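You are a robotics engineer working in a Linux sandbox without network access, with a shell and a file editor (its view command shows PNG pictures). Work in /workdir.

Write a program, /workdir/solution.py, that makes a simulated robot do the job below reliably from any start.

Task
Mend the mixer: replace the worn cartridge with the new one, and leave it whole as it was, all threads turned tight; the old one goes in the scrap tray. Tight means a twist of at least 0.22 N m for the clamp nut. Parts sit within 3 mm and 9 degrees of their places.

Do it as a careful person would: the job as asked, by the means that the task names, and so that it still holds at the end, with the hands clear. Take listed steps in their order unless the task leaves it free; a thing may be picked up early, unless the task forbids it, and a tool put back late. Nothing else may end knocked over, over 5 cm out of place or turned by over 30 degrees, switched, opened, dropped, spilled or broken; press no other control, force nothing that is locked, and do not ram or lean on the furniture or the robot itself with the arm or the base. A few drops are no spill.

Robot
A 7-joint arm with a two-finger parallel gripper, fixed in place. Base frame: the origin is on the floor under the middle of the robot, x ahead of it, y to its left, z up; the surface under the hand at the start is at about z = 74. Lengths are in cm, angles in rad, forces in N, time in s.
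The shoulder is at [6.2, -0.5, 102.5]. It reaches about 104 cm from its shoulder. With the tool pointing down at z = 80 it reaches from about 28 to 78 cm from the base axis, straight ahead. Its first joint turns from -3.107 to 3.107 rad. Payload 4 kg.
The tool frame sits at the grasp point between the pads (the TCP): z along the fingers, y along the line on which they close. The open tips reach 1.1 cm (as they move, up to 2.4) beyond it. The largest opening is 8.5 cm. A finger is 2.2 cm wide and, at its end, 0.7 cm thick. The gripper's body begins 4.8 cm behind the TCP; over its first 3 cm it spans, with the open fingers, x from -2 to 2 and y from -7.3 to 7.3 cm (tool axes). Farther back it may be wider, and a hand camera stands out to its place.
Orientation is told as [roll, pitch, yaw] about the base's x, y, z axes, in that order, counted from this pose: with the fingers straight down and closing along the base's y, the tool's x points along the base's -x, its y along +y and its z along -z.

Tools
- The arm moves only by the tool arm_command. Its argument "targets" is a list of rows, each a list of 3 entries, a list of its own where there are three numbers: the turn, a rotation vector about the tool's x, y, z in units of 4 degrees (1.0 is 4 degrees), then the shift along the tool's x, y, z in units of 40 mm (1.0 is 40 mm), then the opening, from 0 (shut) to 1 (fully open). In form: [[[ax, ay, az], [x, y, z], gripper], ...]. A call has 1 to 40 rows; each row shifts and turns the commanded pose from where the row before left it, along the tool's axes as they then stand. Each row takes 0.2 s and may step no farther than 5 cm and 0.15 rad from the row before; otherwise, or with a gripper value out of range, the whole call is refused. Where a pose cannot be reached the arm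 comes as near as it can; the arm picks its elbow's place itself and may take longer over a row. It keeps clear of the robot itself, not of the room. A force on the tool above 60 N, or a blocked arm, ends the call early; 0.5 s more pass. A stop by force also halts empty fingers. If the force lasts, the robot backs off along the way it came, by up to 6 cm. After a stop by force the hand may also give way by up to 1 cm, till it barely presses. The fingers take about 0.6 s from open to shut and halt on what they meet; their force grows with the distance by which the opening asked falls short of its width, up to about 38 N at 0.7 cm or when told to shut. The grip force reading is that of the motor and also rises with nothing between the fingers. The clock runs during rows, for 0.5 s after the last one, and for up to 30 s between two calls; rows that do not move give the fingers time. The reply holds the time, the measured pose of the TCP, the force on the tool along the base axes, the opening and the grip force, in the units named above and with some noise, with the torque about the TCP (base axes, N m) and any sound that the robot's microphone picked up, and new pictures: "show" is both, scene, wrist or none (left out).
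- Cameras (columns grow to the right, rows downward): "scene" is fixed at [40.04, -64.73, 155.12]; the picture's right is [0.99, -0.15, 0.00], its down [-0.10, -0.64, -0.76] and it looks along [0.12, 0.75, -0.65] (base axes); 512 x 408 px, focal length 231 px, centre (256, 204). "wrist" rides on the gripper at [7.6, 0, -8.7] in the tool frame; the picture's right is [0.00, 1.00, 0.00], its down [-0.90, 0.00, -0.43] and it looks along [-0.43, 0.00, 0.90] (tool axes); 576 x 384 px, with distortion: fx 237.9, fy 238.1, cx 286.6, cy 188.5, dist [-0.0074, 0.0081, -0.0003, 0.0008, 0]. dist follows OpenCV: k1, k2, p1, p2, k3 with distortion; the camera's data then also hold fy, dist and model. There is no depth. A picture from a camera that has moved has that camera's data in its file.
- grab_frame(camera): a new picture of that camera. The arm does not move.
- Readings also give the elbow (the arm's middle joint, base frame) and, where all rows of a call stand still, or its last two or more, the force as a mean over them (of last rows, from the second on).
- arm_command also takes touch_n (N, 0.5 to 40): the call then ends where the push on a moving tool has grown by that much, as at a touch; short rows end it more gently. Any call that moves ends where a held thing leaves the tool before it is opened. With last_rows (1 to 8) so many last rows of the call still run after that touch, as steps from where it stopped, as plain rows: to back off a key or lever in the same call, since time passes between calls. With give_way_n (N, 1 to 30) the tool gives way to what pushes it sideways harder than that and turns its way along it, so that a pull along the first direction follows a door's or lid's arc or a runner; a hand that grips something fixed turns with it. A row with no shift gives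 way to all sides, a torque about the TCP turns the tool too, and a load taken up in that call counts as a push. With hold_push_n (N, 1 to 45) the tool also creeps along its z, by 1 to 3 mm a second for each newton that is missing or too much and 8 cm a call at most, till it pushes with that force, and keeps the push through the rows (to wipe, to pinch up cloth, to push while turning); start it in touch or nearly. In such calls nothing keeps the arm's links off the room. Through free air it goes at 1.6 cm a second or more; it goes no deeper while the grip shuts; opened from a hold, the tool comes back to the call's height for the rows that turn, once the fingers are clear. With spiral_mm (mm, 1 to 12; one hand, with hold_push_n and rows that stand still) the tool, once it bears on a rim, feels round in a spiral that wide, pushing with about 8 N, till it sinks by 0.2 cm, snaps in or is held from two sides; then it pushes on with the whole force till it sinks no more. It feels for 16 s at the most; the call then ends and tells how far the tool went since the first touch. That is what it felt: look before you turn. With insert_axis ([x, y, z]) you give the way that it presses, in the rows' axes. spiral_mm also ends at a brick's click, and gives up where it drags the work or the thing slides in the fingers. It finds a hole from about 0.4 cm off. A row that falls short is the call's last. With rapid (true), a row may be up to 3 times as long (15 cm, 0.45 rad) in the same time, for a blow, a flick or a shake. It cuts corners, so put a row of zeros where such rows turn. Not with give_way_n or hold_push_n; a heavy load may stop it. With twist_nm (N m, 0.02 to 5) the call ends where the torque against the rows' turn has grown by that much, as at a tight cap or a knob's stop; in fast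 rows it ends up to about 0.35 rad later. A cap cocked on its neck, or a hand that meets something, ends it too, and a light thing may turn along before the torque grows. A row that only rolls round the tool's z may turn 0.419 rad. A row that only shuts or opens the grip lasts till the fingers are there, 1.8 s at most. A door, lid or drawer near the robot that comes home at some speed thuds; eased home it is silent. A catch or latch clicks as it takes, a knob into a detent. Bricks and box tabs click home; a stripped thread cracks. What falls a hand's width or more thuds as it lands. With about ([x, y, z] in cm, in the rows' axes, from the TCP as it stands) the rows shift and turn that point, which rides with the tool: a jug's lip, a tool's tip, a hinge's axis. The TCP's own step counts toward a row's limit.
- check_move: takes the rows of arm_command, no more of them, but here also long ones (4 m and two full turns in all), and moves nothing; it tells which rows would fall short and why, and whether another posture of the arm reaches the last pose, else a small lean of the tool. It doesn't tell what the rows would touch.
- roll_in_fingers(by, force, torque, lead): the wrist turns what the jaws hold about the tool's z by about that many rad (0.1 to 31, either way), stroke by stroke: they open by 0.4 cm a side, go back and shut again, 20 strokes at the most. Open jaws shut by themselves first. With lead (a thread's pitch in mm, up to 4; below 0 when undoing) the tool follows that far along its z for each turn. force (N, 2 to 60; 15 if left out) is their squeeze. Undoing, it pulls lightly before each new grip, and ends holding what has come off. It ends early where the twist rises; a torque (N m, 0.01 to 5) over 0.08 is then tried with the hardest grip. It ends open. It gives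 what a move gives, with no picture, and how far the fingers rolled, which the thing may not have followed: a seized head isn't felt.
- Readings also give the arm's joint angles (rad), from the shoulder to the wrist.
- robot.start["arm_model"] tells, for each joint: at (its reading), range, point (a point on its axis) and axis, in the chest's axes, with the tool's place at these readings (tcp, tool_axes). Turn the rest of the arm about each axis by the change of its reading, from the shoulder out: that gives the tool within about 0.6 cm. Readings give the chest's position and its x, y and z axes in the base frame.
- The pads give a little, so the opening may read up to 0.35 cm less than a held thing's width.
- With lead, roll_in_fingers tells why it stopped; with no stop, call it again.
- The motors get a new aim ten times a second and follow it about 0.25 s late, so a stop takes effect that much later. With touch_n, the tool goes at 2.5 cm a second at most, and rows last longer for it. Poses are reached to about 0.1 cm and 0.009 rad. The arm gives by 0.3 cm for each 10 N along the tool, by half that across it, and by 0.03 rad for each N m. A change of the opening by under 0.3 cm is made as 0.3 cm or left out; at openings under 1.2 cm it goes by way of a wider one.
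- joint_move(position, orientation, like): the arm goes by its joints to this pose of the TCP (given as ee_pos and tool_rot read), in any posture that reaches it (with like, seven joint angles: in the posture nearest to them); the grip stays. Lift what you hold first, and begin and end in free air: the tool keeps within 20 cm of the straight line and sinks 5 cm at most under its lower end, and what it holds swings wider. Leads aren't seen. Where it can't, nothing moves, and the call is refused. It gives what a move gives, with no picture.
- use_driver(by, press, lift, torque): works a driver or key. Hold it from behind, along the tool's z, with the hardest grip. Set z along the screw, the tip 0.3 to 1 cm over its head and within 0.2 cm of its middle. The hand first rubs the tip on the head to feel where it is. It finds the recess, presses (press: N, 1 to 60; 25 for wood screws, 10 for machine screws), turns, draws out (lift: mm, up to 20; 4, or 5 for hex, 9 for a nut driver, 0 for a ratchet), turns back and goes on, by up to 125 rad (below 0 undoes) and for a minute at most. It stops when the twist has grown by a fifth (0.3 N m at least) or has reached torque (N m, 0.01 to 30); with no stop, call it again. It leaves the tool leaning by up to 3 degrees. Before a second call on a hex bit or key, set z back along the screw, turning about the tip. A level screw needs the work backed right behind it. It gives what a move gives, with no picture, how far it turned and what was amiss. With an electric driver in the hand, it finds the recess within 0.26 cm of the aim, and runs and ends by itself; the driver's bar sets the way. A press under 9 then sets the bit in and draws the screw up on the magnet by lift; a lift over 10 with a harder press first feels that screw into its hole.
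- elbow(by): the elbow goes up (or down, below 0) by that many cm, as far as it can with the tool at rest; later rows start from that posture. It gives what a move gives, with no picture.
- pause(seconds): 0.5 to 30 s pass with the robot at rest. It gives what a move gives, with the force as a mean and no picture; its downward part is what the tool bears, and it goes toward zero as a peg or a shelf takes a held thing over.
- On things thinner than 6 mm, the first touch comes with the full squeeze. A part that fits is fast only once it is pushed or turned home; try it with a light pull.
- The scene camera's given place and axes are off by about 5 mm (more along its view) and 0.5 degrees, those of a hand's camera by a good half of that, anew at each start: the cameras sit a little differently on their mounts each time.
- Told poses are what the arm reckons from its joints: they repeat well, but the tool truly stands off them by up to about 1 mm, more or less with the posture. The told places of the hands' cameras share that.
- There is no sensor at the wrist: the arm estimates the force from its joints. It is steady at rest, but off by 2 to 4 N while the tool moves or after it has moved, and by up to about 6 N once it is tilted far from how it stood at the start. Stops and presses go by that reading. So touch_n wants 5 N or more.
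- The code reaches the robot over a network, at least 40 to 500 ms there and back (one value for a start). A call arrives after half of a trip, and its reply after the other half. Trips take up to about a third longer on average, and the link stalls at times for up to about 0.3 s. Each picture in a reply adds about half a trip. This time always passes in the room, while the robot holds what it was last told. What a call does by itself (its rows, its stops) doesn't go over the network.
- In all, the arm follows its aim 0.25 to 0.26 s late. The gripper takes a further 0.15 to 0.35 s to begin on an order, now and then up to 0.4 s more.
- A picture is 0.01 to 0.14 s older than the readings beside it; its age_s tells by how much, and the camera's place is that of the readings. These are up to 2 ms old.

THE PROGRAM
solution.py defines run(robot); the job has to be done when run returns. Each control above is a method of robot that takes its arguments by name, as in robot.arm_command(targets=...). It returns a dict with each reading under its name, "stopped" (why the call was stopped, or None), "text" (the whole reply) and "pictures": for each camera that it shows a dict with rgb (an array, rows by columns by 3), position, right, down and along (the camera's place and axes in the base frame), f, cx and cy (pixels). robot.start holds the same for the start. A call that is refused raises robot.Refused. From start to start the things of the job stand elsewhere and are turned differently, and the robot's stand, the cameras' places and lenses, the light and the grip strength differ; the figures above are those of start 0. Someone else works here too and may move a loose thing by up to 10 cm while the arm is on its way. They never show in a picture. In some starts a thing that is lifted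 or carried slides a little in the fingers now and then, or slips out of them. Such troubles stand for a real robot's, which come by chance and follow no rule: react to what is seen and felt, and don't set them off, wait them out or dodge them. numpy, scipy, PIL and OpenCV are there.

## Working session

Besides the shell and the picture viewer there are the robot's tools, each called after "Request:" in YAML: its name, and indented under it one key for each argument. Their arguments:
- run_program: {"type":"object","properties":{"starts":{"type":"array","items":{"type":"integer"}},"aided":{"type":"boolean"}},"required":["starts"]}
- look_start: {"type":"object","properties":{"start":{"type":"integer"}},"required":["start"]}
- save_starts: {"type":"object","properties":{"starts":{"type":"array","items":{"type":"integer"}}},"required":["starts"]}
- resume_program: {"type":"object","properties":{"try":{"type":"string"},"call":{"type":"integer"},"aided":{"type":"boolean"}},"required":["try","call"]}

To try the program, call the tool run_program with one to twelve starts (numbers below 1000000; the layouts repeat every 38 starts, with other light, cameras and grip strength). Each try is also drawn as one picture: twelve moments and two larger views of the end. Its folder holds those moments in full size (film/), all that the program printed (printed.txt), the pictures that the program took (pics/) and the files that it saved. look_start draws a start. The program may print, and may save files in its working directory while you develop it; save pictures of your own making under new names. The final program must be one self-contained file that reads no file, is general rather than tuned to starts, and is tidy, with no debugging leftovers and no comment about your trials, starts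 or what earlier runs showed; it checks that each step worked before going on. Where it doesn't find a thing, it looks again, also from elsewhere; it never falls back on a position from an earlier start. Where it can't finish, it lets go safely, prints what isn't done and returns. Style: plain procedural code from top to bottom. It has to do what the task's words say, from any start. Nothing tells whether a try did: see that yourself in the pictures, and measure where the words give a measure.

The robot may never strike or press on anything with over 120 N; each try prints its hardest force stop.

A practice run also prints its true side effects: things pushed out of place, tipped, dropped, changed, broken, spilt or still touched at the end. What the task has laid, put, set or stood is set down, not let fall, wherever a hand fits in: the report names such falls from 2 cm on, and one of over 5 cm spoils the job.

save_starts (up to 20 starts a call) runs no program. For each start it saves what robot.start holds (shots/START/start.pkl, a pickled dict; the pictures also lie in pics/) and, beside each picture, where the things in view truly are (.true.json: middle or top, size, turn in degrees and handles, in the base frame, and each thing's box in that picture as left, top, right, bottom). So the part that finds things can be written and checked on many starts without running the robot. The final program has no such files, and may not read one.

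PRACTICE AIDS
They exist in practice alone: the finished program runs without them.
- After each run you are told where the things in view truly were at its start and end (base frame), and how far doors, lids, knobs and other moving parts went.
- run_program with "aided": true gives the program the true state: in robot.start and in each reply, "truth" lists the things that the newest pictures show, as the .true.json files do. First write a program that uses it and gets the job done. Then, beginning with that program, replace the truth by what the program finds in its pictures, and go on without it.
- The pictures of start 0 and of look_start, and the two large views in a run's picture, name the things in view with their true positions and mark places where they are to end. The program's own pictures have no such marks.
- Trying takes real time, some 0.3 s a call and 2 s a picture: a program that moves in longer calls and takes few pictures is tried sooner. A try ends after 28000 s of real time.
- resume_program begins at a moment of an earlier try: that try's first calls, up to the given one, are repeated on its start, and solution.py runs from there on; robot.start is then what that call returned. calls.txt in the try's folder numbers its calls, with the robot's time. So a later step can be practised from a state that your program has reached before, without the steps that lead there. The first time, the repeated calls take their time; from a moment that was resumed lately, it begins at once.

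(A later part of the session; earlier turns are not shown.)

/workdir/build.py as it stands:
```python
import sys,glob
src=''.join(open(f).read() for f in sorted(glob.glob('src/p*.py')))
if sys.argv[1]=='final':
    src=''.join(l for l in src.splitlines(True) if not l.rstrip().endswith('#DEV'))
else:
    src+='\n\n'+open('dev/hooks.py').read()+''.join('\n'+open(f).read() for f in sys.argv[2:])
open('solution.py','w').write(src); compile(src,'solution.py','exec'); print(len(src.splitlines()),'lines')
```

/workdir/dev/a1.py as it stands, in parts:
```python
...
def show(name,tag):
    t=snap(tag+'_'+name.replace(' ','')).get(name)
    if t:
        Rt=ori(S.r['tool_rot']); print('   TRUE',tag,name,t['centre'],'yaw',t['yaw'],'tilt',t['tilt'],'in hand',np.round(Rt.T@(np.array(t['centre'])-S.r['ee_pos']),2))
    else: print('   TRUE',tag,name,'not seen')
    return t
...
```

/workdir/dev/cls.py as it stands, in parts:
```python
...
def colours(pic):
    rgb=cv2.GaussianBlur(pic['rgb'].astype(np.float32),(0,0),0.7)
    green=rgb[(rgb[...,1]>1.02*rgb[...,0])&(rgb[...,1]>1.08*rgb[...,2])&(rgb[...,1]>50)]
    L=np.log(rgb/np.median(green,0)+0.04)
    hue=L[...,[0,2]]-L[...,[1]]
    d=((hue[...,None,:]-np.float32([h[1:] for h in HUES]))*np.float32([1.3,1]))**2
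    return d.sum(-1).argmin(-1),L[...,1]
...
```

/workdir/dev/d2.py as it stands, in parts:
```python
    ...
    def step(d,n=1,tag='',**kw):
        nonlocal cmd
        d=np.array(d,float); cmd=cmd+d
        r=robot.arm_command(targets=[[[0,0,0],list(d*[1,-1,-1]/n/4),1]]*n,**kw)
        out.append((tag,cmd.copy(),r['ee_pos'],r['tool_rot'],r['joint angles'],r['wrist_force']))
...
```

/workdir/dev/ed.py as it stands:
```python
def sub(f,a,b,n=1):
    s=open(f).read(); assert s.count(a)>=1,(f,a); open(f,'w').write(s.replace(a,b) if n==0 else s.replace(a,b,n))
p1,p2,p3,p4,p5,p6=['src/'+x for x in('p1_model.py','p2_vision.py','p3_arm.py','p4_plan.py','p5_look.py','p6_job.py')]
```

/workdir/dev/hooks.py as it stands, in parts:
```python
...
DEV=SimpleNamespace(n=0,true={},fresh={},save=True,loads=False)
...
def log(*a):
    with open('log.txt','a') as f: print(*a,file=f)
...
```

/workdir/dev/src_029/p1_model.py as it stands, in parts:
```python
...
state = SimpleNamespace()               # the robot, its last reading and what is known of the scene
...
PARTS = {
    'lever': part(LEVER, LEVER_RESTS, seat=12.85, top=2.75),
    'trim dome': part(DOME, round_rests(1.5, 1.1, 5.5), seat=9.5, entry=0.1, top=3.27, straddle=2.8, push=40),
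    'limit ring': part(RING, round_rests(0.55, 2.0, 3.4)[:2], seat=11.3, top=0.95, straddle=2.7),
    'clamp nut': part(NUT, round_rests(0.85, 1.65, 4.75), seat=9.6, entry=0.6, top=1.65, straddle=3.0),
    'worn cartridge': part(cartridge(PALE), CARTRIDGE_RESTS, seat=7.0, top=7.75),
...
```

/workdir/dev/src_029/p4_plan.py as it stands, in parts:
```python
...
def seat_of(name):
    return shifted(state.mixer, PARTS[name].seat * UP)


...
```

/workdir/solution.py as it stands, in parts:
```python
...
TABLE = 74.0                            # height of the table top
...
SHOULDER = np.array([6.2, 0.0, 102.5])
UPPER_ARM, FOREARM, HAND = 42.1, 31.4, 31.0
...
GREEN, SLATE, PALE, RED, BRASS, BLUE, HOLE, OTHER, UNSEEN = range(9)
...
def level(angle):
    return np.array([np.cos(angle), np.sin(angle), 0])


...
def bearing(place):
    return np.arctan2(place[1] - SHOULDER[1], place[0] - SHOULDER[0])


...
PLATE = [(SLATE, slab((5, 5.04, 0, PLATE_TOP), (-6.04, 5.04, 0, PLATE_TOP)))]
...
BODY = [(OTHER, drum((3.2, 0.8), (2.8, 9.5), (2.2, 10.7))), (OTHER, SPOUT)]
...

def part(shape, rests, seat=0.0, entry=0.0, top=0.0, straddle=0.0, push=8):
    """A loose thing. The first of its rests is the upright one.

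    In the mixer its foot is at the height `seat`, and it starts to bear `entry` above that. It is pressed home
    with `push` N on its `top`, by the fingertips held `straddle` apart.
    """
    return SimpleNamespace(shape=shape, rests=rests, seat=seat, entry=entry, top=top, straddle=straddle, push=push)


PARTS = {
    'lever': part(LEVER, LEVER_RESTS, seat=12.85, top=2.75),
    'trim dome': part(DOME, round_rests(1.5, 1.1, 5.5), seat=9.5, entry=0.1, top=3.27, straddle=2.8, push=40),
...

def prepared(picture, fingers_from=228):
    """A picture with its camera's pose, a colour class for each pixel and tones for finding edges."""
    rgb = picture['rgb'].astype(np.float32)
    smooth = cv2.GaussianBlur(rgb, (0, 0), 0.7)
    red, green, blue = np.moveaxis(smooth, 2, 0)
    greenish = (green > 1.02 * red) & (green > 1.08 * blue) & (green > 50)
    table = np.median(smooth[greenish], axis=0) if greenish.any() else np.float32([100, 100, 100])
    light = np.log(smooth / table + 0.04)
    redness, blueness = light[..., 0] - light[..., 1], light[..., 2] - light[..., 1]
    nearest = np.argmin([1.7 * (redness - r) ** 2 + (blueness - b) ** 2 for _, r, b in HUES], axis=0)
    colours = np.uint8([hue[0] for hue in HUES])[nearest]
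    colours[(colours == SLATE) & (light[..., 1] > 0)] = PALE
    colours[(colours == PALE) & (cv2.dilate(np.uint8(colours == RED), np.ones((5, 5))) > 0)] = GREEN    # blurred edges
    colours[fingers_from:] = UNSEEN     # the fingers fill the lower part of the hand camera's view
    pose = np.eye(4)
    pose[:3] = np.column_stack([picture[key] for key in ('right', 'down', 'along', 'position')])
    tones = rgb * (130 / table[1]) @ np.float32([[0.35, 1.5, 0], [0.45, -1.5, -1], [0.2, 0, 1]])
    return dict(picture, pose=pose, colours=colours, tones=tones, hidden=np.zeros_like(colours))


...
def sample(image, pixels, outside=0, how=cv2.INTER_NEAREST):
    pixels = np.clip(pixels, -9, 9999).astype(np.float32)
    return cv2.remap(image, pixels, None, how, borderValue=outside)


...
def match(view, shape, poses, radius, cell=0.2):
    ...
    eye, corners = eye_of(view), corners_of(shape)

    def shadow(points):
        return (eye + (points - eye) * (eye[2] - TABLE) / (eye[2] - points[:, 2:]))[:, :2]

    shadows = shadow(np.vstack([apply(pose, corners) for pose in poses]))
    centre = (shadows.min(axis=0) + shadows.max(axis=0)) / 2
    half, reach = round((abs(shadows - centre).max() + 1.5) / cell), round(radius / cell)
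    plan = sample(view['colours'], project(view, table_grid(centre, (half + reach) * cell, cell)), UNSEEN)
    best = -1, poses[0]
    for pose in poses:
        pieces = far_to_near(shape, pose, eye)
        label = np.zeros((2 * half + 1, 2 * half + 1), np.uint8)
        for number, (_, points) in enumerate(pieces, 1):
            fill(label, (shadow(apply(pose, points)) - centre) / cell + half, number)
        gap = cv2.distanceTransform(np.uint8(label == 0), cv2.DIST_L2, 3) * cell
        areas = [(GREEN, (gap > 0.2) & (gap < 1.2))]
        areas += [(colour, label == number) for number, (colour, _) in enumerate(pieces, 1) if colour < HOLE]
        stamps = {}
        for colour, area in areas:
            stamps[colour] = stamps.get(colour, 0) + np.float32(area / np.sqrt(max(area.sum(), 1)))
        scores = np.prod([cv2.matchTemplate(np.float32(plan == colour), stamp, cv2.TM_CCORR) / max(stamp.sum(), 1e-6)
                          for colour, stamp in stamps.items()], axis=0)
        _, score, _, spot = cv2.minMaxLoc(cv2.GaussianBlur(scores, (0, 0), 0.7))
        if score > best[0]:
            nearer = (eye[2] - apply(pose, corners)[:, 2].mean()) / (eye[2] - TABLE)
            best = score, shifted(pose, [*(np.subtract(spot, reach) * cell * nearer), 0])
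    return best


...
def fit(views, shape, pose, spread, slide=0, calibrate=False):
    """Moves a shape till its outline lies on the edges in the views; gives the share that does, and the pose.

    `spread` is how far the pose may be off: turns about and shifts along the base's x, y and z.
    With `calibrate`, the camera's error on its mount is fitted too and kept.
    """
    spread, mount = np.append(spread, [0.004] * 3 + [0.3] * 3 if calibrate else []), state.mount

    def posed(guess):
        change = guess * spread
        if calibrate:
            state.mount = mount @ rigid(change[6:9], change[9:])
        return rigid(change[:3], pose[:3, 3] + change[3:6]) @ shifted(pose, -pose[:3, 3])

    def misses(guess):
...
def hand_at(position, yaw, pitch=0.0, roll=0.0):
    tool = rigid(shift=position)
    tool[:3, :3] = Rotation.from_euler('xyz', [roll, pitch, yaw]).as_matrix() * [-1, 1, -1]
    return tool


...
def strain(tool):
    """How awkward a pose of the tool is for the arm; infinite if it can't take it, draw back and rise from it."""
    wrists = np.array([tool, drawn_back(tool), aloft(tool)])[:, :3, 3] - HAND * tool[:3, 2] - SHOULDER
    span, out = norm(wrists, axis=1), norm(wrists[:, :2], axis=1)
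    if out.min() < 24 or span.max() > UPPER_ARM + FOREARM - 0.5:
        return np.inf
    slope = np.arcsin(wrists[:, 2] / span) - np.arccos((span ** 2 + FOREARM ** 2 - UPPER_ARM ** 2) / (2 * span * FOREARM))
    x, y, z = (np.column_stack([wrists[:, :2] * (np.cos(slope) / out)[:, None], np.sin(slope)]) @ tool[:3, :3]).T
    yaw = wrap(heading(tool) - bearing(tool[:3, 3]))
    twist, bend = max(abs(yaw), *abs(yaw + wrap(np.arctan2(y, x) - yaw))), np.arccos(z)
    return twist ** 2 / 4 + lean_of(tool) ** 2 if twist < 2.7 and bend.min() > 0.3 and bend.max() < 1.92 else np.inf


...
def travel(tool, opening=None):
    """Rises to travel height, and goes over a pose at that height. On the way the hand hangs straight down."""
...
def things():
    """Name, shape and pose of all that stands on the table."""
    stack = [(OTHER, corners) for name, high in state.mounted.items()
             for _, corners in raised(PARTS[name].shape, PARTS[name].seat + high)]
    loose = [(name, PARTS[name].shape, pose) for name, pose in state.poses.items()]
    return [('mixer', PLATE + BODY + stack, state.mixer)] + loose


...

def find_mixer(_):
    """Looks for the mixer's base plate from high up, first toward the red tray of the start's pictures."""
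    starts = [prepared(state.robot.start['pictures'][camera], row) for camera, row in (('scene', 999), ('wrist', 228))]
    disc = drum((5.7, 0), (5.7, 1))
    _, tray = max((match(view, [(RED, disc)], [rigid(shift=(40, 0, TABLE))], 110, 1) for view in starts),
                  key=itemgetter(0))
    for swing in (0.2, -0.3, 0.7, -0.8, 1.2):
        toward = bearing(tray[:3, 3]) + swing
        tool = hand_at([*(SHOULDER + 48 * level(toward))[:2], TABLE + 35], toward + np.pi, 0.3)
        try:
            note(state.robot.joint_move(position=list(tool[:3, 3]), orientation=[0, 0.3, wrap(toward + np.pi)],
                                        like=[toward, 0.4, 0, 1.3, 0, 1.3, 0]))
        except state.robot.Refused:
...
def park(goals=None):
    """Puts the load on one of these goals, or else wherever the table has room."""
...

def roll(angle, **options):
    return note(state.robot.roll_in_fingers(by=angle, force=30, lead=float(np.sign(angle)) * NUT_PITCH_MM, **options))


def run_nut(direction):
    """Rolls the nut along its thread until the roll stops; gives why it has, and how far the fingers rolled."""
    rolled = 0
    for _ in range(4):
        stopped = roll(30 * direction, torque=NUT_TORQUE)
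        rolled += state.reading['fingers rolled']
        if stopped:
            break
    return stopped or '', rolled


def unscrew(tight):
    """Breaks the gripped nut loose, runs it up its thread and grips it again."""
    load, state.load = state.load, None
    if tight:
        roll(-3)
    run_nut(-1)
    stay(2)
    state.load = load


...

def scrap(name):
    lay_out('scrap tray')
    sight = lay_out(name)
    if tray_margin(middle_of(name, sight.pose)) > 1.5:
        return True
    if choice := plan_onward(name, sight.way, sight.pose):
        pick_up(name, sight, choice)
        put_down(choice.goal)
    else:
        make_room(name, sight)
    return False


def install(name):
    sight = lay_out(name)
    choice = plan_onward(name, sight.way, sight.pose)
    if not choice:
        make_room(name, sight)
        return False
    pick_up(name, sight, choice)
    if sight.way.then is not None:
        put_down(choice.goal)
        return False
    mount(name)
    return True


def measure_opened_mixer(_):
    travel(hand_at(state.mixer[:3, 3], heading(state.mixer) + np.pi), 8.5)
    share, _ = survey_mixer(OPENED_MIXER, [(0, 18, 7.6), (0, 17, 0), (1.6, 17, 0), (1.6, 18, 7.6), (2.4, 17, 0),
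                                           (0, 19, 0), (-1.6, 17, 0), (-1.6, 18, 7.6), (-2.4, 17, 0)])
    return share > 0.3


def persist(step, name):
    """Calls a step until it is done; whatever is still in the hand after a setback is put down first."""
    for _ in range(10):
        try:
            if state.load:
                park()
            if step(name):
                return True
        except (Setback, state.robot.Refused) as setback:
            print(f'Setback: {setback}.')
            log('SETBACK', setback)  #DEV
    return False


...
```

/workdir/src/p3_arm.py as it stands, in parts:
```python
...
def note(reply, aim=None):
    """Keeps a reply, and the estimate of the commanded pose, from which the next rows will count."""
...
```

```bash
cd /workdir && cat > dev/x_near.py <<'E'
# experiment: parts fall out just over the mixer, and the fingers shut again
_command=command
def command(steps, aim, **options):
    if not hasattr(DEV,'rng'):
        DEV.rng=np.random.default_rng(int(abs(state.robot.start['ee_pos'][1])*100)+3); DEV.drops=set()
    load=state.load
    if load and len(steps)>4 and norm((state.aim-state.mixer)[:2,3])<1 and norm((aim-state.aim)[:2,3])<0.3:
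        rise=aim[2,3]-state.aim[2,3]; key=load.name,rise>0
        low=min(aim[2,3],state.aim[2,3])<(seat_of(load.name)@inv(load.held))[2,3]+1.5
        if low and abs(rise)>3 and key not in DEV.drops:
            DEV.drops.add(key)
            if DEV.rng.random()<0.6:
                h=DEV.rng.uniform(0.2,2.0); more=DEV.rng.uniform(0.8,2.5) if rise>0 else -DEV.rng.uniform(0,0.3)
                first=h if rise>0 else -DEV.rng.uniform(0.3,1.3)
                o=min(load.width+1.2,8.5)/8.5
                rows=[[[0,0,0],[0,0,-first/16],0]]*4+[[[0,0,0],[0,0,0],o]]*2+[[[0,0,0],[0,0,-more/16],o]]*4+[[[0,0,0],[0,0,0],0]]*2
                note(state.robot.arm_command(targets=rows))
                log('DROP',load.name,'up' if rise>0 else 'down',round(first,1),round(more,1),'w',state.reading['width'])
                print('test drop',load.name,'up' if rise>0 else 'down','w',state.reading['width'])
                load.width=max(load.width,state.reading['width']/0.6,0.1)
                w=PARTS[load.name].rests[0].width
                global set_down
                _sd=set_down
                set_down=lambda width:_sd(w)
                try: return _command([np.eye(4)],state.aim)
                finally: set_down=_sd
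    return _command(steps, aim, **options)
E
python build.py dev dev/x_near.py
```

```text
1254 lines
```

Request:
run_program:
  starts: [18,2,5,12,16,33]
  aided: true

```text
start 18: the program ran to its end; ended at 1070 s after 405 calls; force stops 0; side effects: none; picture: runs/031_start18/film.png
truly, at the start (base frame, cm): new cartridge middle [64.5, -8.5, 77.9], turned 52.0 degrees; mixer lever middle [59.7, 4.0, 88.6], turned -90.0 degrees; trim dome middle [62.5, 4.0, 85.2], turned -90.0 degrees; scrap tray top [60.5, -26.0, 74.4], turned -90.0 degrees
truly, at the end (base frame, cm): mixer lever middle [59.8, 4.0, 88.6], turned -90.0 degrees; trim dome middle [62.5, 4.0, 85.2], turned -93.0 degrees; worn cartridge middle [60.4, -26.1, 78.3], turned -120.0 degrees; scrap tray top [60.5, -26.0, 74.4], turned -90.0 degrees; mixer leaflet middle [81.2, -0.5, 87.3], turned -84.0 degrees; scrap tray middle [60.5, -26.0, 75.5], turned -90.0 degrees
test drop trim dome up w 5.47
Setback: the trim dome has slipped.
test drop limit ring up w 0.0
Setback: the limit ring has slipped.
test drop worn cartridge up w 0.0
Setback: the worn cartridge has slipped.
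test drop new cartridge down w 1.0
Setback: the new cartridge has slipped.
test drop clamp nut down w 1.36
Setback: the clamp nut has slipped.
test drop trim dome down w 1.0
Setback: the trim dome has slipped.
The mixer is mended.

start 2: the program ran to its end; ended at 1135 s after 434 calls; force stops 0; side effects: none; picture: runs/031_start2/film.png
truly, at the start (base frame, cm): new cartridge middle [62.3, -11.0, 77.9], turned -17.0 degrees; mixer lever middle [64.7, 9.0, 88.6], turned -90.0 degrees; trim dome middle [67.5, 9.0, 85.2], turned -90.0 degrees; scrap tray top [65.5, -21.0, 74.4], turned -90.0 degrees; scrap tray middle [65.5, -21.0, 75.5], turned -90.0 degrees
truly, at the end (base frame, cm): mixer lever middle [64.8, 9.0, 88.6], turned -90.0 degrees; trim dome middle [67.5, 9.0, 85.2], turned -91.0 degrees; worn cartridge middle [65.6, -21.0, 78.3], turned -119.0 degrees; scrap tray top [65.5, -21.0, 74.4], turned -90.0 degrees; scrap tray middle [65.5, -21.0, 75.5], turned -90.0 degrees
test drop lever up w 0.0
Setback: the lever has slipped.
test drop trim dome up w 1.01
Setback: the trim dome has slipped.
test drop clamp nut up w 1.01
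Setback: the clamp nut has slipped.
test drop worn cartridge up w 1.01
Setback: the worn cartridge has slipped.
test drop new cartridge down w 1.01
Setback: the new cartridge has slipped.
test drop clamp nut down w 1.01
Setback: the clamp nut has slipped.
test drop limit ring down w 0.0
Setback: the limit ring has slipped.
Setback: the trim dome is no longer where it was.
The mixer is mended.

start 5: the program ran to its end; ended at 823 s after 305 calls; force stops 0; side effects: none; picture: runs/031_start5/film.png
truly, at the start (base frame, cm): new cartridge middle [64.3, 2.6, 77.9], turned 164.0 degrees; mixer lever middle [59.7, 19.0, 88.6], turned -90.0 degrees; trim dome middle [62.5, 19.0, 85.2], turned -90.0 degrees; scrap tray top [52.6, 0.2, 74.4], turned 97.0 degrees
truly, at the end (base frame, cm): mixer lever middle [59.8, 19.0, 88.6], turned -90.0 degrees; trim dome middle [62.5, 19.0, 85.2], turned -90.0 degrees; worn cartridge middle [52.6, 0.3, 78.3], turned -90.0 degrees; scrap tray top [52.6, 0.2, 74.4], turned 97.0 degrees; scrap tray middle [52.6, 0.2, 75.5], turned 97.0 degrees; mixer leaflet middle [82.7, 25.5, 87.3], turned -87.0 degrees
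test drop trim dome up w 5.48
Setback: the trim dome has slipped.
test drop limit ring down w 1.35
Setback: the limit ring has slipped.
The mixer is mended.

start 12: the program ran to its end; ended at 1291 s after 499 calls; force stops 0; side effects: none; picture: runs/031_start12/film.png
truly, at the start (base frame, cm): new cartridge middle [63.3, -12.3, 77.9], turned 132.0 degrees; mixer lever middle [69.7, -1.0, 88.6], turned -90.0 degrees; trim dome middle [72.5, -1.0, 85.2], turned -90.0 degrees; scrap tray top [70.5, -31.0, 74.4], turned -90.0 degrees
truly, at the end (base frame, cm): mixer lever middle [69.8, -1.0, 88.6], turned -90.0 degrees; trim dome middle [72.5, -1.0, 85.2], turned -89.0 degrees; worn cartridge middle [70.6, -31.2, 78.3], turned -120.0 degrees; scrap tray top [70.5, -31.0, 74.4], turned -90.0 degrees
test drop lever up w 0.0
Setback: the lever has slipped.
test drop trim dome up w 1.0
Setback: the trim dome has slipped.
test drop limit ring up w 1.0
Setback: the limit ring has slipped.
Setback: the worn cartridge has slipped.
test drop new cartridge down w 1.0
Setback: the new cartridge has slipped.
Setback: the new cartridge has slipped.
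Setback: the limit ring has slipped.
test drop limit ring down w 1.36
Setback: the limit ring has slipped.
Setback: the trim dome is no longer where it was.
The mixer is mended.

start 16: the program ran to its end; ended at 1470 s after 572 calls; force stops 0; side effects: none; picture: runs/031_start16/film.png
truly, at the start (base frame, cm): new cartridge middle [53.5, 13.3, 77.9], turned 97.0 degrees; mixer lever middle [64.7, 19.0, 88.6], turned -90.0 degrees; trim dome middle [67.5, 19.0, 85.2], turned -90.0 degrees; scrap tray top [65.5, -11.0, 74.4], turned -90.0 degrees
truly, at the end (base frame, cm): mixer lever middle [64.8, 19.0, 88.6], turned -90.0 degrees; trim dome middle [67.5, 19.0, 85.2], turned -91.0 degrees; worn cartridge middle [65.5, -11.1, 78.3], turned -90.0 degrees; scrap tray top [65.5, -11.0, 74.4], turned -90.0 degrees; scrap tray middle [65.5, -11.0, 75.5], turned -90.0 degrees
test drop trim dome up w 1.0
Setback: the trim dome has slipped.
test drop worn cartridge up w 0.0
Setback: the worn cartridge has slipped.
test drop clamp nut down w 1.0
Setback: the clamp nut has slipped.
test drop limit ring down w 0.0
Setback: the limit ring has slipped.
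test drop trim dome down w 1.0
Setback: the trim dome has slipped.
test drop lever down w 0.0
Setback: the lever has slipped.
The mixer is mended.

start 33: the program ran to its end; ended at 1257 s after 475 calls; force stops 0; side effects: none; picture: runs/031_start33/film.png
truly, at the start (base frame, cm): new cartridge middle [76.3, 8.4, 77.9], turned -145.0 degrees; mixer lever middle [64.7, 4.0, 88.6], turned -90.0 degrees; trim dome middle [67.5, 4.0, 85.2], turned -90.0 degrees; scrap tray top [71.7, -14.0, 74.4], turned -93.0 degrees
truly, at the end (base frame, cm): mixer lever middle [64.8, 4.0, 88.6], turned -90.0 degrees; trim dome middle [67.5, 4.0, 85.2], turned -90.0 degrees; worn cartridge middle [71.8, -13.9, 78.3], turned -90.0 degrees; scrap tray top [71.7, -14.0, 74.4], turned -93.0 degrees; scrap tray middle [71.7, -14.0, 75.5], turned -93.0 degrees
test drop lever up w 0.0
Setback: the lever has slipped.
test drop trim dome up w 0.99
Setback: the trim dome has slipped.
test drop worn cartridge up w 0.0
Setback: the worn cartridge has slipped.
Setback: the new cartridge has slipped.
test drop new cartridge down w 0.99
Setback: the new cartridge has slipped.
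test drop limit ring down w 1.35
Setback: the limit ring has slipped.
Setback: the limit ring has slipped.
test drop trim dome down w 0.99
Setback: the trim dome has slipped.
Setback: the lever is no longer where it was.
Setback: the lever has slipped.
The mixer is mended.
```

```bash
cd /workdir && ls runs | tail -8 && for s in 2 16; do echo == $s; grep -E "DROP|felt top|SETBACK|roll<|entry|put down" runs/031_start$s/log.txt | sed -E 's/ p \[([^]]*)\].* w ([0-9.]+) j \[[^]]*\]/ [\1] w\2/' | cut -c1-170; done
```

```text
029_start8
030_start18
031_start12
031_start16
031_start18
031_start2
031_start33
031_start5
== 2
DROP lever up 1.6 1.9 w 0.0
SETBACK the lever has slipped
   felt top lever 0 0.07
   put down lever -0.07
DROP trim dome up 2.0 2.2 w 1.01
SETBACK the trim dome has slipped
   felt top trim dome 0 0.24
   put down trim dome -0.14
   put down limit ring -0.03
      . roll<unscrew t 266.5 [67.55, 9.01, 86.1] w7.08  ['fingers rolled: -3.002', 'strokes: 2']
      . roll<run_nut t 340.0 [67.48, 9.02, 86.6] w7.08  ['fingers rolled: -12.915', 'strokes: 5']
      . roll<run_nut t 376.5 [67.42, 9.0, 87.28] w4.8 it has come off its thread and is still held ['fingers rolled: -6.109', 'strokes: 3']
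DROP clamp nut up 1.3 1.7 w 1.01
SETBACK the clamp nut has slipped
   felt top clamp nut 0 0.67
      . roll<run_nut t 425.6 [67.47, 9.0, 86.73] w7.13 the twist at the wrist rose to the torque asked for ['fingers rolled: -0.035', 'strokes: 2']
   put down clamp nut 0.12
DROP worn cartridge up 1.2 1.3 w 1.01
SETBACK the worn cartridge has slipped
   felt top worn cartridge 0 0.95
   put down worn cartridge 0.06
DROP new cartridge down -0.7 -0.2 w 1.01
SETBACK the new cartridge has slipped
   felt top new cartridge 0 2.48
   put down new cartridge 0.06
   entry new cartridge 2.69
   felt top new cartridge 30 0.01
DROP clamp nut down -0.3 -0.0 w 1.01
SETBACK the clamp nut has slipped
   felt top clamp nut 0 0.68
      . roll<run_nut t 716.6 [67.53, 9.01, 86.75] w6.96 the twist at the wrist rose to the torque asked for ['fingers rolled: -0.035', 'strokes: 2']
   put down clamp nut 0.15
   entry clamp nut 0.56
      . roll<run_nut t 839.8 [67.48, 8.98, 86.18] w7.08  ['fingers rolled: 15.533', 'strokes: 6']
      . roll<run_nut t 877.8 [67.45, 8.98, 86.18] w7.13 the twist at the wrist rose to the torque asked for ['fingers rolled: 3.368', 'strokes: 4']
   felt top clamp nut 8 0.07
DROP limit ring down -0.7 -0.1 w 0.0
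SETBACK the limit ring has slipped
   felt top limit ring 0 0.07
   put down limit ring 0.01
   entry limit ring 0.05
   felt top limit ring 8 0.06
SETBACK the trim dome is no longer where it was
   entry trim dome 0.22
   felt top trim dome 40 0.09
   entry lever 0.13
   felt top lever 8 0.07
== 16
   put down lever -0.04
DROP trim dome up 1.2 1.9 w 1.0
SETBACK the trim dome has slipped
   felt top trim dome 0 0.22
   put down trim dome -0.13
   put down limit ring 0.06
      . roll<unscrew t 253.0 [67.45, 19.05, 86.19] w7.07  ['fingers rolled: -3.002', 'strokes: 2']
      . roll<run_nut t 326.9 [67.5, 19.02, 86.68] w7.07  ['fingers rolled: -12.915', 'strokes: 5']
      . roll<run_nut t 346.2 [67.41, 19.03, 87.27] w4.79 it has come off its thread and is still held ['fingers rolled: -3.142', 'strokes: 2']
   put down clamp nut 0.14
DROP worn cartridge up 0.2 2.1 w 0.0
SETBACK the worn cartridge has slipped
   felt top worn cartridge 0 0.02
   put down worn cartridge 0.18
   entry new cartridge 2.6
   felt top new cartridge 30 -0.01
DROP clamp nut down -0.5 -0.1 w 1.0
SETBACK the clamp nut has slipped
   felt top clamp nut 0 0.64
      . roll<run_nut t 584.8 [67.52, 19.05, 86.81] w7.07 the twist at the wrist rose to the torque asked for ['fingers rolled: -0.035', 'strokes: 2']
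   put down clamp nut 0.1
   entry clamp nut 0.99
      . roll<run_nut t 720.9 [67.49, 19.02, 86.17] w7.07  ['fingers rolled: 15.882', 'strokes: 6']
      . roll<run_nut t 749.4 [67.48, 19.01, 86.14] w7.07 the twist at the wrist rose to the torque asked for ['fingers rolled: 2.496', 'strokes: 3']
   felt top clamp nut 8 0.06
DROP limit ring down -0.6 -0.1 w 0.0
SETBACK the limit ring has slipped
   felt top limit ring 0 0.05
   put down limit ring 0.11
   entry limit ring -0.05
   felt top limit ring 8 0.03
DROP trim dome down -0.5 -0.2 w 1.0
SETBACK the trim dome has slipped
   felt top trim dome 0 0.21
   put down trim dome -0.13
   entry trim dome 0.16
   felt top trim dome 40 0.1
DROP lever down -0.8 -0.1 w 0.0
SETBACK the lever has slipped
   felt top lever 0 -0.58
   put down lever 0.05
   put down lever -0.09
   put down lever 0.55
   entry lever 0.16
   felt top lever 8 0.05
```

```bash
cd /workdir && python build.py final && awk 'length>120{print FILENAME": "FNR": "length}' solution.py; python -m pyflakes solution.py 2>&1 | head; python - <<'E'
import re,ast
s=open('solution.py').read(); t=ast.parse(s)
names=[n.name for n in t.body if isinstance(n,(ast.FunctionDef,ast.ClassDef))]
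for n in t.body:
    if isinstance(n,ast.Assign):
        names+=[x.id for tg in n.targets for x in ast.walk(tg) if isinstance(x,ast.Name)]
    if isinstance(n,(ast.Import,ast.ImportFrom)): names+=[a.asname or a.name for a in n.names]
use=[x.id for x in ast.walk(t) if isinstance(x,ast.Name) and isinstance(x.ctx,ast.Load)]
print('unused',[n for n in names if n not in use])
for f in t.body:
    if isinstance(f,ast.FunctionDef):
        st={x.id for x in ast.walk(f) if isinstance(x,ast.Name) and isinstance(x.ctx,ast.Store)}|{a.arg for a in f.args.args}
        ld={x.id for x in ast.walk(f) if isinstance(x,ast.Name) and isinstance(x.ctx,ast.Load)}
        if st-ld-{'_'}: print(f.name,'unused locals',st-ld)
        sh=st&set(names)
        if sh: print(f.name,'shadows',sh)
E
```

```text
1146 lines
solution.py: 464: 122
solution.py: 1146: 127
python3.13: No module named pyflakes
unused ['run']
match shadows {'plan'}
fit shadows {'mount'}
hand_at shadows {'roll'}
coordinates shadows {'roll'}
identify shadows {'part'}
feel_top shadows {'part'}
mount shadows {'part'}
```

```bash
cd /workdir && cp -r src dev/src_031 && python - <<'E'
import re,glob
exec(open('dev/ed.py').read())
for f in glob.glob('src/*.py')+glob.glob('dev/*.py'):
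    s=open(f).read(); t=re.sub(r'state\.mount\b','state.camera',s)
    if t!=s: open(f,'w').write(t)
# shadowed names
sub(p1,"def part(shape,","def loose(shape,")
s=open(p1).read(); open(p1,'w').write(s.replace("': part(","': loose("))
sub(p4,"""    loose = [(name, PARTS[name].shape, pose) for name, pose in state.poses.items()]
    return [('mixer', PLATE + BODY + stack, state.mixer)] + loose""","""    others = [(name, PARTS[name].shape, pose) for name, pose in state.poses.items()]
    return [('mixer', PLATE + BODY + stack, state.mixer)] + others""")
sub(p2,"    plan = sample(view['colours']","    seen = sample(view['colours']")
sub(p2,"np.float32(plan == colour)","np.float32(seen == colour)")
sub(p2,"    spread, mount = np.append(","    spread, camera = np.append(")
sub(p2,"state.camera = mount @ rigid","state.camera = camera @ rigid")
sub(p6,"def roll(angle,","def roll_nut(angle,")
sub(p6,"stopped = roll(30","stopped = roll_nut(30")
sub(p6,"        roll(-3)","        roll_nut(-3)")
sub(p3,"""    slope = np.arcsin(wrists[:, 2] / span) - np.arccos((span ** 2 + FOREARM ** 2 - UPPER_ARM ** 2) / (2 * span * FOREARM))
""","""    at_wrist = np.arccos((span ** 2 + FOREARM ** 2 - UPPER_ARM ** 2) / (2 * span * FOREARM))
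    slope = np.arcsin(wrists[:, 2] / span) - at_wrist           # of the forearm, with the elbow up
""")
sub(p5,'''def find_mixer(_):
    """Looks for the mixer's base plate from high up, first toward the red tray of the start's pictures."""
    starts = [prepared(state.robot.start['pictures'][camera], row) for camera, row in (('scene', 999), ('wrist', 228))]
''','''def find_mixer():
    """Looks for the mixer's base plate from high up, beginning where the first pictures show the red tray."""
    pictures = state.robot.start['pictures']
    firsts = [prepared(pictures['scene'], fingers=False), prepared(pictures['wrist'])]
''')
sub(p5,"110, 1) for view in starts)","110, 1) for view in firsts)")
sub(p2,"def prepared(picture, fingers_from=228):","def prepared(picture, fingers=True):")
sub(p2,"""    colours[fingers_from:] = UNSEEN     # the fingers fill the lower part of the hand camera's view
""","""    if fingers:
        colours[228:] = UNSEEN          # they fill the lower part of the hand camera's view
""")
sub(p6,"def measure_opened_mixer(_):\n",'def measure_opened_mixer():\n    """Measures the mixer\'s axis more finely, on the nut and the stem, once they show."""\n')
sub(p6,"def scrap(name):\n",'def scrap(name):\n    """Takes a part to the scrap tray; it is done when it is seen in there."""\n')
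sub(p6,"def install(name):\n",'def install(name):\n    """Fits a part into the mixer, after standing it up or making room round it where that is needed."""\n')
s=open(p6).read(); i=s.index('def persist(')
s=s[:i]+'''def persist(step, *names):
    """Calls a step until it is done; whatever is still in the hand after a setback is put down first."""
    for _ in range(10):
        try:
            if state.load:
                park()
            if step(*names):
                return True
        except (Setback, state.robot.Refused) as setback:
            print(f'Setback: {setback}.')
            log('SETBACK', setback)  #DEV
    return False


def withdraw():
    """Sets down what is still held, and takes the hand up and away."""
    if state.load:
        set_down(state.load.width)
    toward = bearing(state.aim[:3, 3])
    travel(hand_at([*(SHOULDER + 42 * level(toward))[:2], TABLE + 32], toward + np.pi), 8.5)


def run(robot):
    stack = ['lever', 'trim dome', 'limit ring', 'clamp nut', 'worn cartridge']
    state.robot, state.opening, state.load = robot, 8.5, None
    state.camera = np.eye(4)                    # how the hand camera sits off its given place
    state.poses = {}                            # where the loose things on the table are
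    state.mounted = dict.fromkeys(stack, 0)     # how high over its seat each part on the mixer sits
    state.handled = set(stack)                  # the parts that can have got onto the mixer
    state.stuck = set()                         # the parts that have resisted a pull
    state.failed = []                           # the grips that have not worked
    note(robot.start)
    steps = [('find the mixer', find_mixer),
             ('find the scrap tray', lay_out, 'scrap tray'),
             ('find the new cartridge', lay_out, 'new cartridge'),
             ('take off the lever', lay_out, 'lever'),
             ('take off the trim dome', lay_out, 'trim dome'),
             ('measure the opened mixer', measure_opened_mixer),
             ('take off the limit ring', lay_out, 'limit ring'),
             ('unscrew the clamp nut', lay_out, 'clamp nut'),
             ('scrap the worn cartridge', scrap, 'worn cartridge'),
             ('fit the new cartridge', install, 'new cartridge'),
             ('screw the clamp nut tight', install, 'clamp nut'),
             ('fit the limit ring', install, 'limit ring'),
             ('fit the trim dome', install, 'trim dome'),
             ('fit the lever', install, 'lever')]
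    while steps and persist(*steps[0][1:]):
        steps.pop(0)
    try:
        withdraw()
    except (Setback, robot.Refused) as setback:
        print(f'The hand may not be clear: {setback}.')
    print(f'Not done: {", ".join(step[0] for step in steps)}.' if steps else 'The mixer is mended.')
'''
open(p6,'w').write(s)
E
python build.py final && awk 'length>120{print FILENAME": "FNR": "length}' solution.py; grep -nE "DEV|log\(|log_|truth|open\(|pickle|state\.mount\b" solution.py; python - <<'E'
import ast,builtins
s=open('/workdir/solution.py').read(); t=ast.parse(s)
names=[n.name for n in t.body if isinstance(n,(ast.FunctionDef,ast.ClassDef))]
for n in t.body:
    if isinstance(n,ast.Assign):
        names+=[x.id for tg in n.targets for x in ast.walk(tg) if isinstance(x,ast.Name)]
    if isinstance(n,(ast.Import,ast.ImportFrom)): names+=[a.asname or a.name for a in n.names]
use=[x.id for x in ast.walk(t) if isinstance(x,ast.Name) and isinstance(x.ctx,ast.Load)]
print('unused',[n for n in names if n not in use])
for f in t.body:
    if isinstance(f,ast.FunctionDef):
        st={x.id for x in ast.walk(f) if isinstance(x,ast.Name) and isinstance(x.ctx,ast.Store)}|{a.arg for x in ast.walk(f) if isinstance(x,ast.arguments) for a in x.args+[v for v in (x.vararg,x.kwarg) if v]}|{x.name for x in ast.walk(f) if isinstance(x,(ast.FunctionDef,ast.ExceptHandler)) and x is not f}
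        ld={x.id for x in ast.walk(f) if isinstance(x,ast.Name) and isinstance(x.ctx,ast.Load)}
        if st-ld-{'_',None}: print(f.name,'unused locals',st-ld)
        if st&set(names): print(f.name,'shadows',st&set(names))
        if ld-st-set(names)-set(dir(builtins)): print(f.name,'undefined',ld-st-set(names)-set(dir(builtins)))
E
```

```text
1165 lines
27:# log(red / green) and log(blue / green) of each colour, once the table's green is scaled to grey
196:    light = np.log(smooth / table + 0.04)
unused ['run']
drum undefined {'y'}
slab undefined {'y'}
```

Request:
run_program:
  starts: [5000,5001,5002,5003,5004,5005,5006,5007,5008,5009,5010,5011]

```text
start 5000: the program ran to its end; ended at 757 s after 260 calls; force stops 0; side effects: none; picture: runs/032_start5000/film.png
truly, at the start (base frame, cm): new cartridge middle [61.4, 12.4, 77.9], turned 102.0 degrees; mixer lever middle [69.7, 19.0, 88.6], turned -90.0 degrees; trim dome middle [72.5, 19.0, 85.2], turned -90.0 degrees; scrap tray top [70.5, -11.0, 74.4], turned -90.0 degrees
truly, at the end (base frame, cm): mixer lever middle [69.8, 19.1, 88.6], turned -90.0 degrees; trim dome middle [72.5, 19.0, 85.2], turned -94.0 degrees; worn cartridge middle [70.5, -11.0, 78.3], turned -90.0 degrees; scrap tray top [70.5, -11.0, 74.4], turned -90.0 degrees
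The mixer is mended.

start 5001: the program ran to its end; ended at 782 s after 260 calls; force stops 0; side effects: none; picture: runs/032_start5001/film.png
truly, at the start (base frame, cm): new cartridge middle [71.7, -1.0, 77.9], turned 87.0 degrees; mixer lever middle [69.7, 9.0, 88.6], turned -90.0 degrees; trim dome middle [72.5, 9.0, 85.2], turned -90.0 degrees; scrap tray top [61.9, -13.3, 74.4], turned -17.0 degrees
truly, at the end (base frame, cm): mixer lever middle [69.8, 9.0, 88.6], turned -90.0 degrees; trim dome middle [72.5, 9.0, 85.2], turned -91.0 degrees; worn cartridge middle [61.9, -13.5, 78.3], turned -90.0 degrees; scrap tray top [61.9, -13.3, 74.4], turned -17.0 degrees; scrap tray middle [61.9, -13.3, 75.5], turned -17.0 degrees
Setback: the limit ring has slipped.
The mixer is mended.

start 5002: the program ran to its end; ended at 808 s after 294 calls; force stops 0; side effects: none; picture: runs/032_start5002/film.png
truly, at the start (base frame, cm): new cartridge middle [61.4, -17.2, 77.9], turned -131.0 degrees; mixer lever middle [64.7, -1.0, 88.6], turned -90.0 degrees; trim dome middle [67.5, -1.0, 85.2], turned -90.0 degrees; scrap tray top [65.5, -31.0, 74.4], turned -90.0 degrees
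truly, at the end (base frame, cm): mixer lever middle [64.8, -1.0, 88.6], turned -90.0 degrees; trim dome middle [67.5, -1.0, 85.2], turned -103.0 degrees; worn cartridge middle [65.5, -31.1, 78.3], turned -120.0 degrees; scrap tray top [65.5, -31.0, 74.4], turned -90.0 degrees
Setback: the trim dome has slipped.
Setback: the lever has slipped.
The mixer is mended.

start 5003: the program ran to its end; ended at 757 s after 256 calls; force stops 0; side effects: none; picture: runs/032_start5003/film.png
truly, at the start (base frame, cm): new cartridge middle [49.1, -47.5, 77.9], turned 135.0 degrees; mixer lever middle [38.0, -53.6, 88.6], turned -135.0 degrees; trim dome middle [40.0, -55.5, 85.2], turned -135.0 degrees; scrap tray top [23.8, -59.7, 74.4], turned -116.0 degrees
truly, at the end (base frame, cm): mixer lever middle [38.0, -53.6, 88.6], turned -135.0 degrees; trim dome middle [40.0, -55.5, 85.2], turned -135.0 degrees; worn cartridge middle [23.8, -59.9, 78.3], turned -165.0 degrees; scrap tray top [23.8, -59.7, 74.4], turned -116.0 degrees; scrap tray middle [23.8, -59.7, 75.5], turned -116.0 degrees
The mixer is mended.

start 5004: the program ran to its end; ended at 504 s after 200 calls; force stops 0; side effects: none; picture: runs/032_start5004/film.png
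truly, at the start (base frame, cm): new cartridge middle [63.1, 4.9, 77.9], turned -141.0 degrees; mixer lever middle [69.7, 9.0, 88.6], turned -90.0 degrees; trim dome middle [72.5, 9.0, 85.2], turned -90.0 degrees; scrap tray top [73.4, -15.8, 74.4], turned 143.0 degrees
truly, at the end (base frame, cm): new cartridge middle [63.1, 4.9, 77.9], turned -141.0 degrees; limit ring middle [49.0, 14.4, 74.5], turned -39.0 degrees; mixer lever middle [60.9, 24.1, 75.8], turned -90.0 degrees; clamp nut middle [54.6, -15.0, 74.9], turned -90.0 degrees; trim dome middle [51.5, 0.0, 75.7], turned -90.0 degrees; worn cartridge middle [73.5, -15.5, 78.3], turned -90.0 degrees; scrap tray top [73.4, -15.8, 74.4], turned 143.0 degrees; scrap tray middle [73.4, -15.8, 75.5], turned 143.0 degrees
Setback: the limit ring has slipped.
Setback: the fingers meet something on the way down to the new cartridge.
Setback: the fingers meet something on the way down to the new cartridge.
Setback: the hand cannot get at the new cartridge.
Setback: the hand cannot get at the new cartridge.
Setback: the hand cannot get at the new cartridge.
Setback: the hand cannot get at the new cartridge.
Setback: the hand cannot get at the new cartridge.
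Setback: the hand cannot get at the new cartridge.
Setback: the hand cannot get at the new cartridge.
Setback: the hand cannot get at the new cartridge.
Not done: fit the new cartridge, screw the clamp nut tight, fit the limit ring, fit the trim dome, fit the lever.

start 5005: the program ran to its end; ended at 747 s after 257 calls; force stops 0; side effects: none; picture: runs/032_start5005/film.png
truly, at the start (base frame, cm): new cartridge middle [60.8, 0.6, 77.9], turned 57.0 degrees; mixer lever middle [59.7, 14.0, 88.6], turned -90.0 degrees; trim dome middle [62.5, 14.0, 85.2], turned -90.0 degrees; scrap tray top [60.5, -16.0, 74.4], turned -90.0 degrees
truly, at the end (base frame, cm): mixer lever middle [59.8, 14.0, 88.6], turned -90.0 degrees; trim dome middle [62.5, 14.0, 85.2], turned -89.0 degrees; worn cartridge middle [60.6, -16.3, 78.3], turned -120.0 degrees; scrap tray top [60.5, -16.0, 74.4], turned -90.0 degrees; scrap tray middle [60.5, -16.0, 75.5], turned -90.0 degrees
The mixer is mended.

start 5006: the program ran to its end; ended at 848 s after 274 calls; force stops 0; side effects: none; picture: runs/032_start5006/film.png
truly, at the start (base frame, cm): new cartridge middle [57.3, -5.6, 77.9], turned -6.0 degrees; mixer lever middle [64.7, 4.0, 88.6], turned -90.0 degrees; trim dome middle [67.5, 4.0, 85.2], turned -90.0 degrees; scrap tray top [65.5, -26.0, 74.4], turned -90.0 degrees
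truly, at the end (base frame, cm): mixer lever middle [64.8, 4.1, 88.6], turned -90.0 degrees; trim dome middle [67.5, 4.0, 85.2], turned -90.0 degrees; worn cartridge middle [65.7, -26.0, 78.3], turned -120.0 degrees; scrap tray top [65.5, -26.0, 74.4], turned -90.0 degrees
Setback: the fingers have missed the lever.
The mixer is mended.

start 5007: the program ran to its end; ended at 1154 s after 401 calls; force stops 0; side effects: none; picture: runs/032_start5007/film.png
truly, at the start (base frame, cm): new cartridge middle [51.1, -9.3, 77.9], turned 87.0 degrees; mixer lever middle [64.7, -1.0, 88.6], turned -90.0 degrees; trim dome middle [67.5, -1.0, 85.2], turned -90.0 degrees; scrap tray top [56.1, -20.1, 74.4], turned 106.0 degrees
truly, at the end (base frame, cm): mixer lever middle [64.8, -1.0, 88.6], turned -91.0 degrees; trim dome middle [67.5, -1.0, 85.2], turned -77.0 degrees; worn cartridge middle [56.3, -20.2, 78.3], turned -120.0 degrees; scrap tray top [56.1, -20.1, 74.4], turned 106.0 degrees; scrap tray middle [56.1, -20.1, 75.5], turned 106.0 degrees
Setback: the trim dome has slipped.
Setback: the limit ring has slipped.
Setback: the fingers have missed the lever.
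Setback: the lever has slipped.
Setback: the lever has slipped.
The mixer is mended.

start 5008: the program ran to its end; ended at 891 s after 337 calls; force stops 0; side effects: none; picture: runs/032_start5008/film.png
truly, at the start (base frame, cm): new cartridge middle [41.4, -13.4, 77.9], turned -29.0 degrees; mixer lever middle [59.7, 4.0, 88.6], turned -90.0 degrees; trim dome middle [62.5, 4.0, 85.2], turned -90.0 degrees; scrap tray top [67.7, -16.1, 74.4], turned -178.0 degrees
truly, at the end (base frame, cm): mixer lever middle [59.8, 4.1, 88.6], turned -90.0 degrees; trim dome middle [62.5, 4.0, 85.2], turned -97.0 degrees; worn cartridge middle [65.2, -17.2, 76.9], turned 142.0 degrees; scrap tray top [67.7, -16.6, 74.4], turned -175.0 degrees; scrap tray middle [67.7, -16.6, 75.5], turned -175.0 degrees
Setback: the worn cartridge meets something on the way down.
Setback: the worn cartridge has slipped.
The mixer is mended.

start 5009: the program ran to its end; ended at 832 s after 278 calls; force stops 0; side effects: none; picture: runs/032_start5009/film.png
truly, at the start (base frame, cm): new cartridge middle [48.2, 6.7, 77.9], turned -16.0 degrees; mixer lever middle [59.7, 14.0, 88.6], turned -90.0 degrees; trim dome middle [62.5, 14.0, 85.2], turned -90.0 degrees; scrap tray top [60.5, -16.0, 74.4], turned -90.0 degrees
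truly, at the end (base frame, cm): mixer lever middle [59.8, 14.1, 88.6], turned -90.0 degrees; trim dome middle [62.5, 14.0, 85.2], turned -89.0 degrees; worn cartridge middle [60.4, -16.0, 78.3], turned -120.0 degrees; scrap tray top [60.5, -16.0, 74.4], turned -90.0 degrees; scrap tray middle [60.5, -16.0, 75.5], turned -90.0 degrees
Setback: the lever has slipped.
Setback: the trim dome is no longer where it was.
The mixer is mended.

start 5010: the program ran to its end; ended at 760 s after 256 calls; force stops 0; side effects: none; picture: runs/032_start5010/film.png
truly, at the start (base frame, cm): new cartridge middle [61.8, -19.6, 77.9], turned -106.0 degrees; mixer lever middle [59.7, -1.0, 88.6], turned -90.0 degrees; trim dome middle [62.5, -1.0, 85.2], turned -90.0 degrees; scrap tray top [60.5, -31.0, 74.4], turned -90.0 degrees
truly, at the end (base frame, cm): mixer lever middle [59.8, -1.0, 88.6], turned -90.0 degrees; trim dome middle [62.5, -1.0, 85.2], turned -90.0 degrees; worn cartridge middle [60.6, -31.1, 78.3], turned -120.0 degrees; scrap tray top [60.5, -31.0, 74.4], turned -90.0 degrees
The mixer is mended.

start 5011: the program ran to its end; ended at 824 s after 276 calls; force stops 0; side effects: none; picture: runs/032_start5011/film.png
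truly, at the start (base frame, cm): new cartridge middle [76.3, 8.4, 77.9], turned -145.0 degrees; mixer lever middle [64.7, 4.0, 88.6], turned -90.0 degrees; trim dome middle [67.5, 4.0, 85.2], turned -90.0 degrees; scrap tray top [71.7, -14.0, 74.4], turned -93.0 degrees; scrap tray middle [71.7, -14.0, 75.5], turned -93.0 degrees
truly, at the end (base frame, cm): mixer lever middle [64.8, 4.1, 88.6], turned -90.0 degrees; trim dome middle [67.5, 4.0, 85.2], turned -89.0 degrees; worn cartridge middle [71.7, -13.9, 78.3], turned -90.0 degrees; scrap tray top [71.7, -14.0, 74.4], turned -93.0 degrees; scrap tray middle [71.7, -14.0, 75.5], turned -93.0 degrees
The mixer is mended.
```

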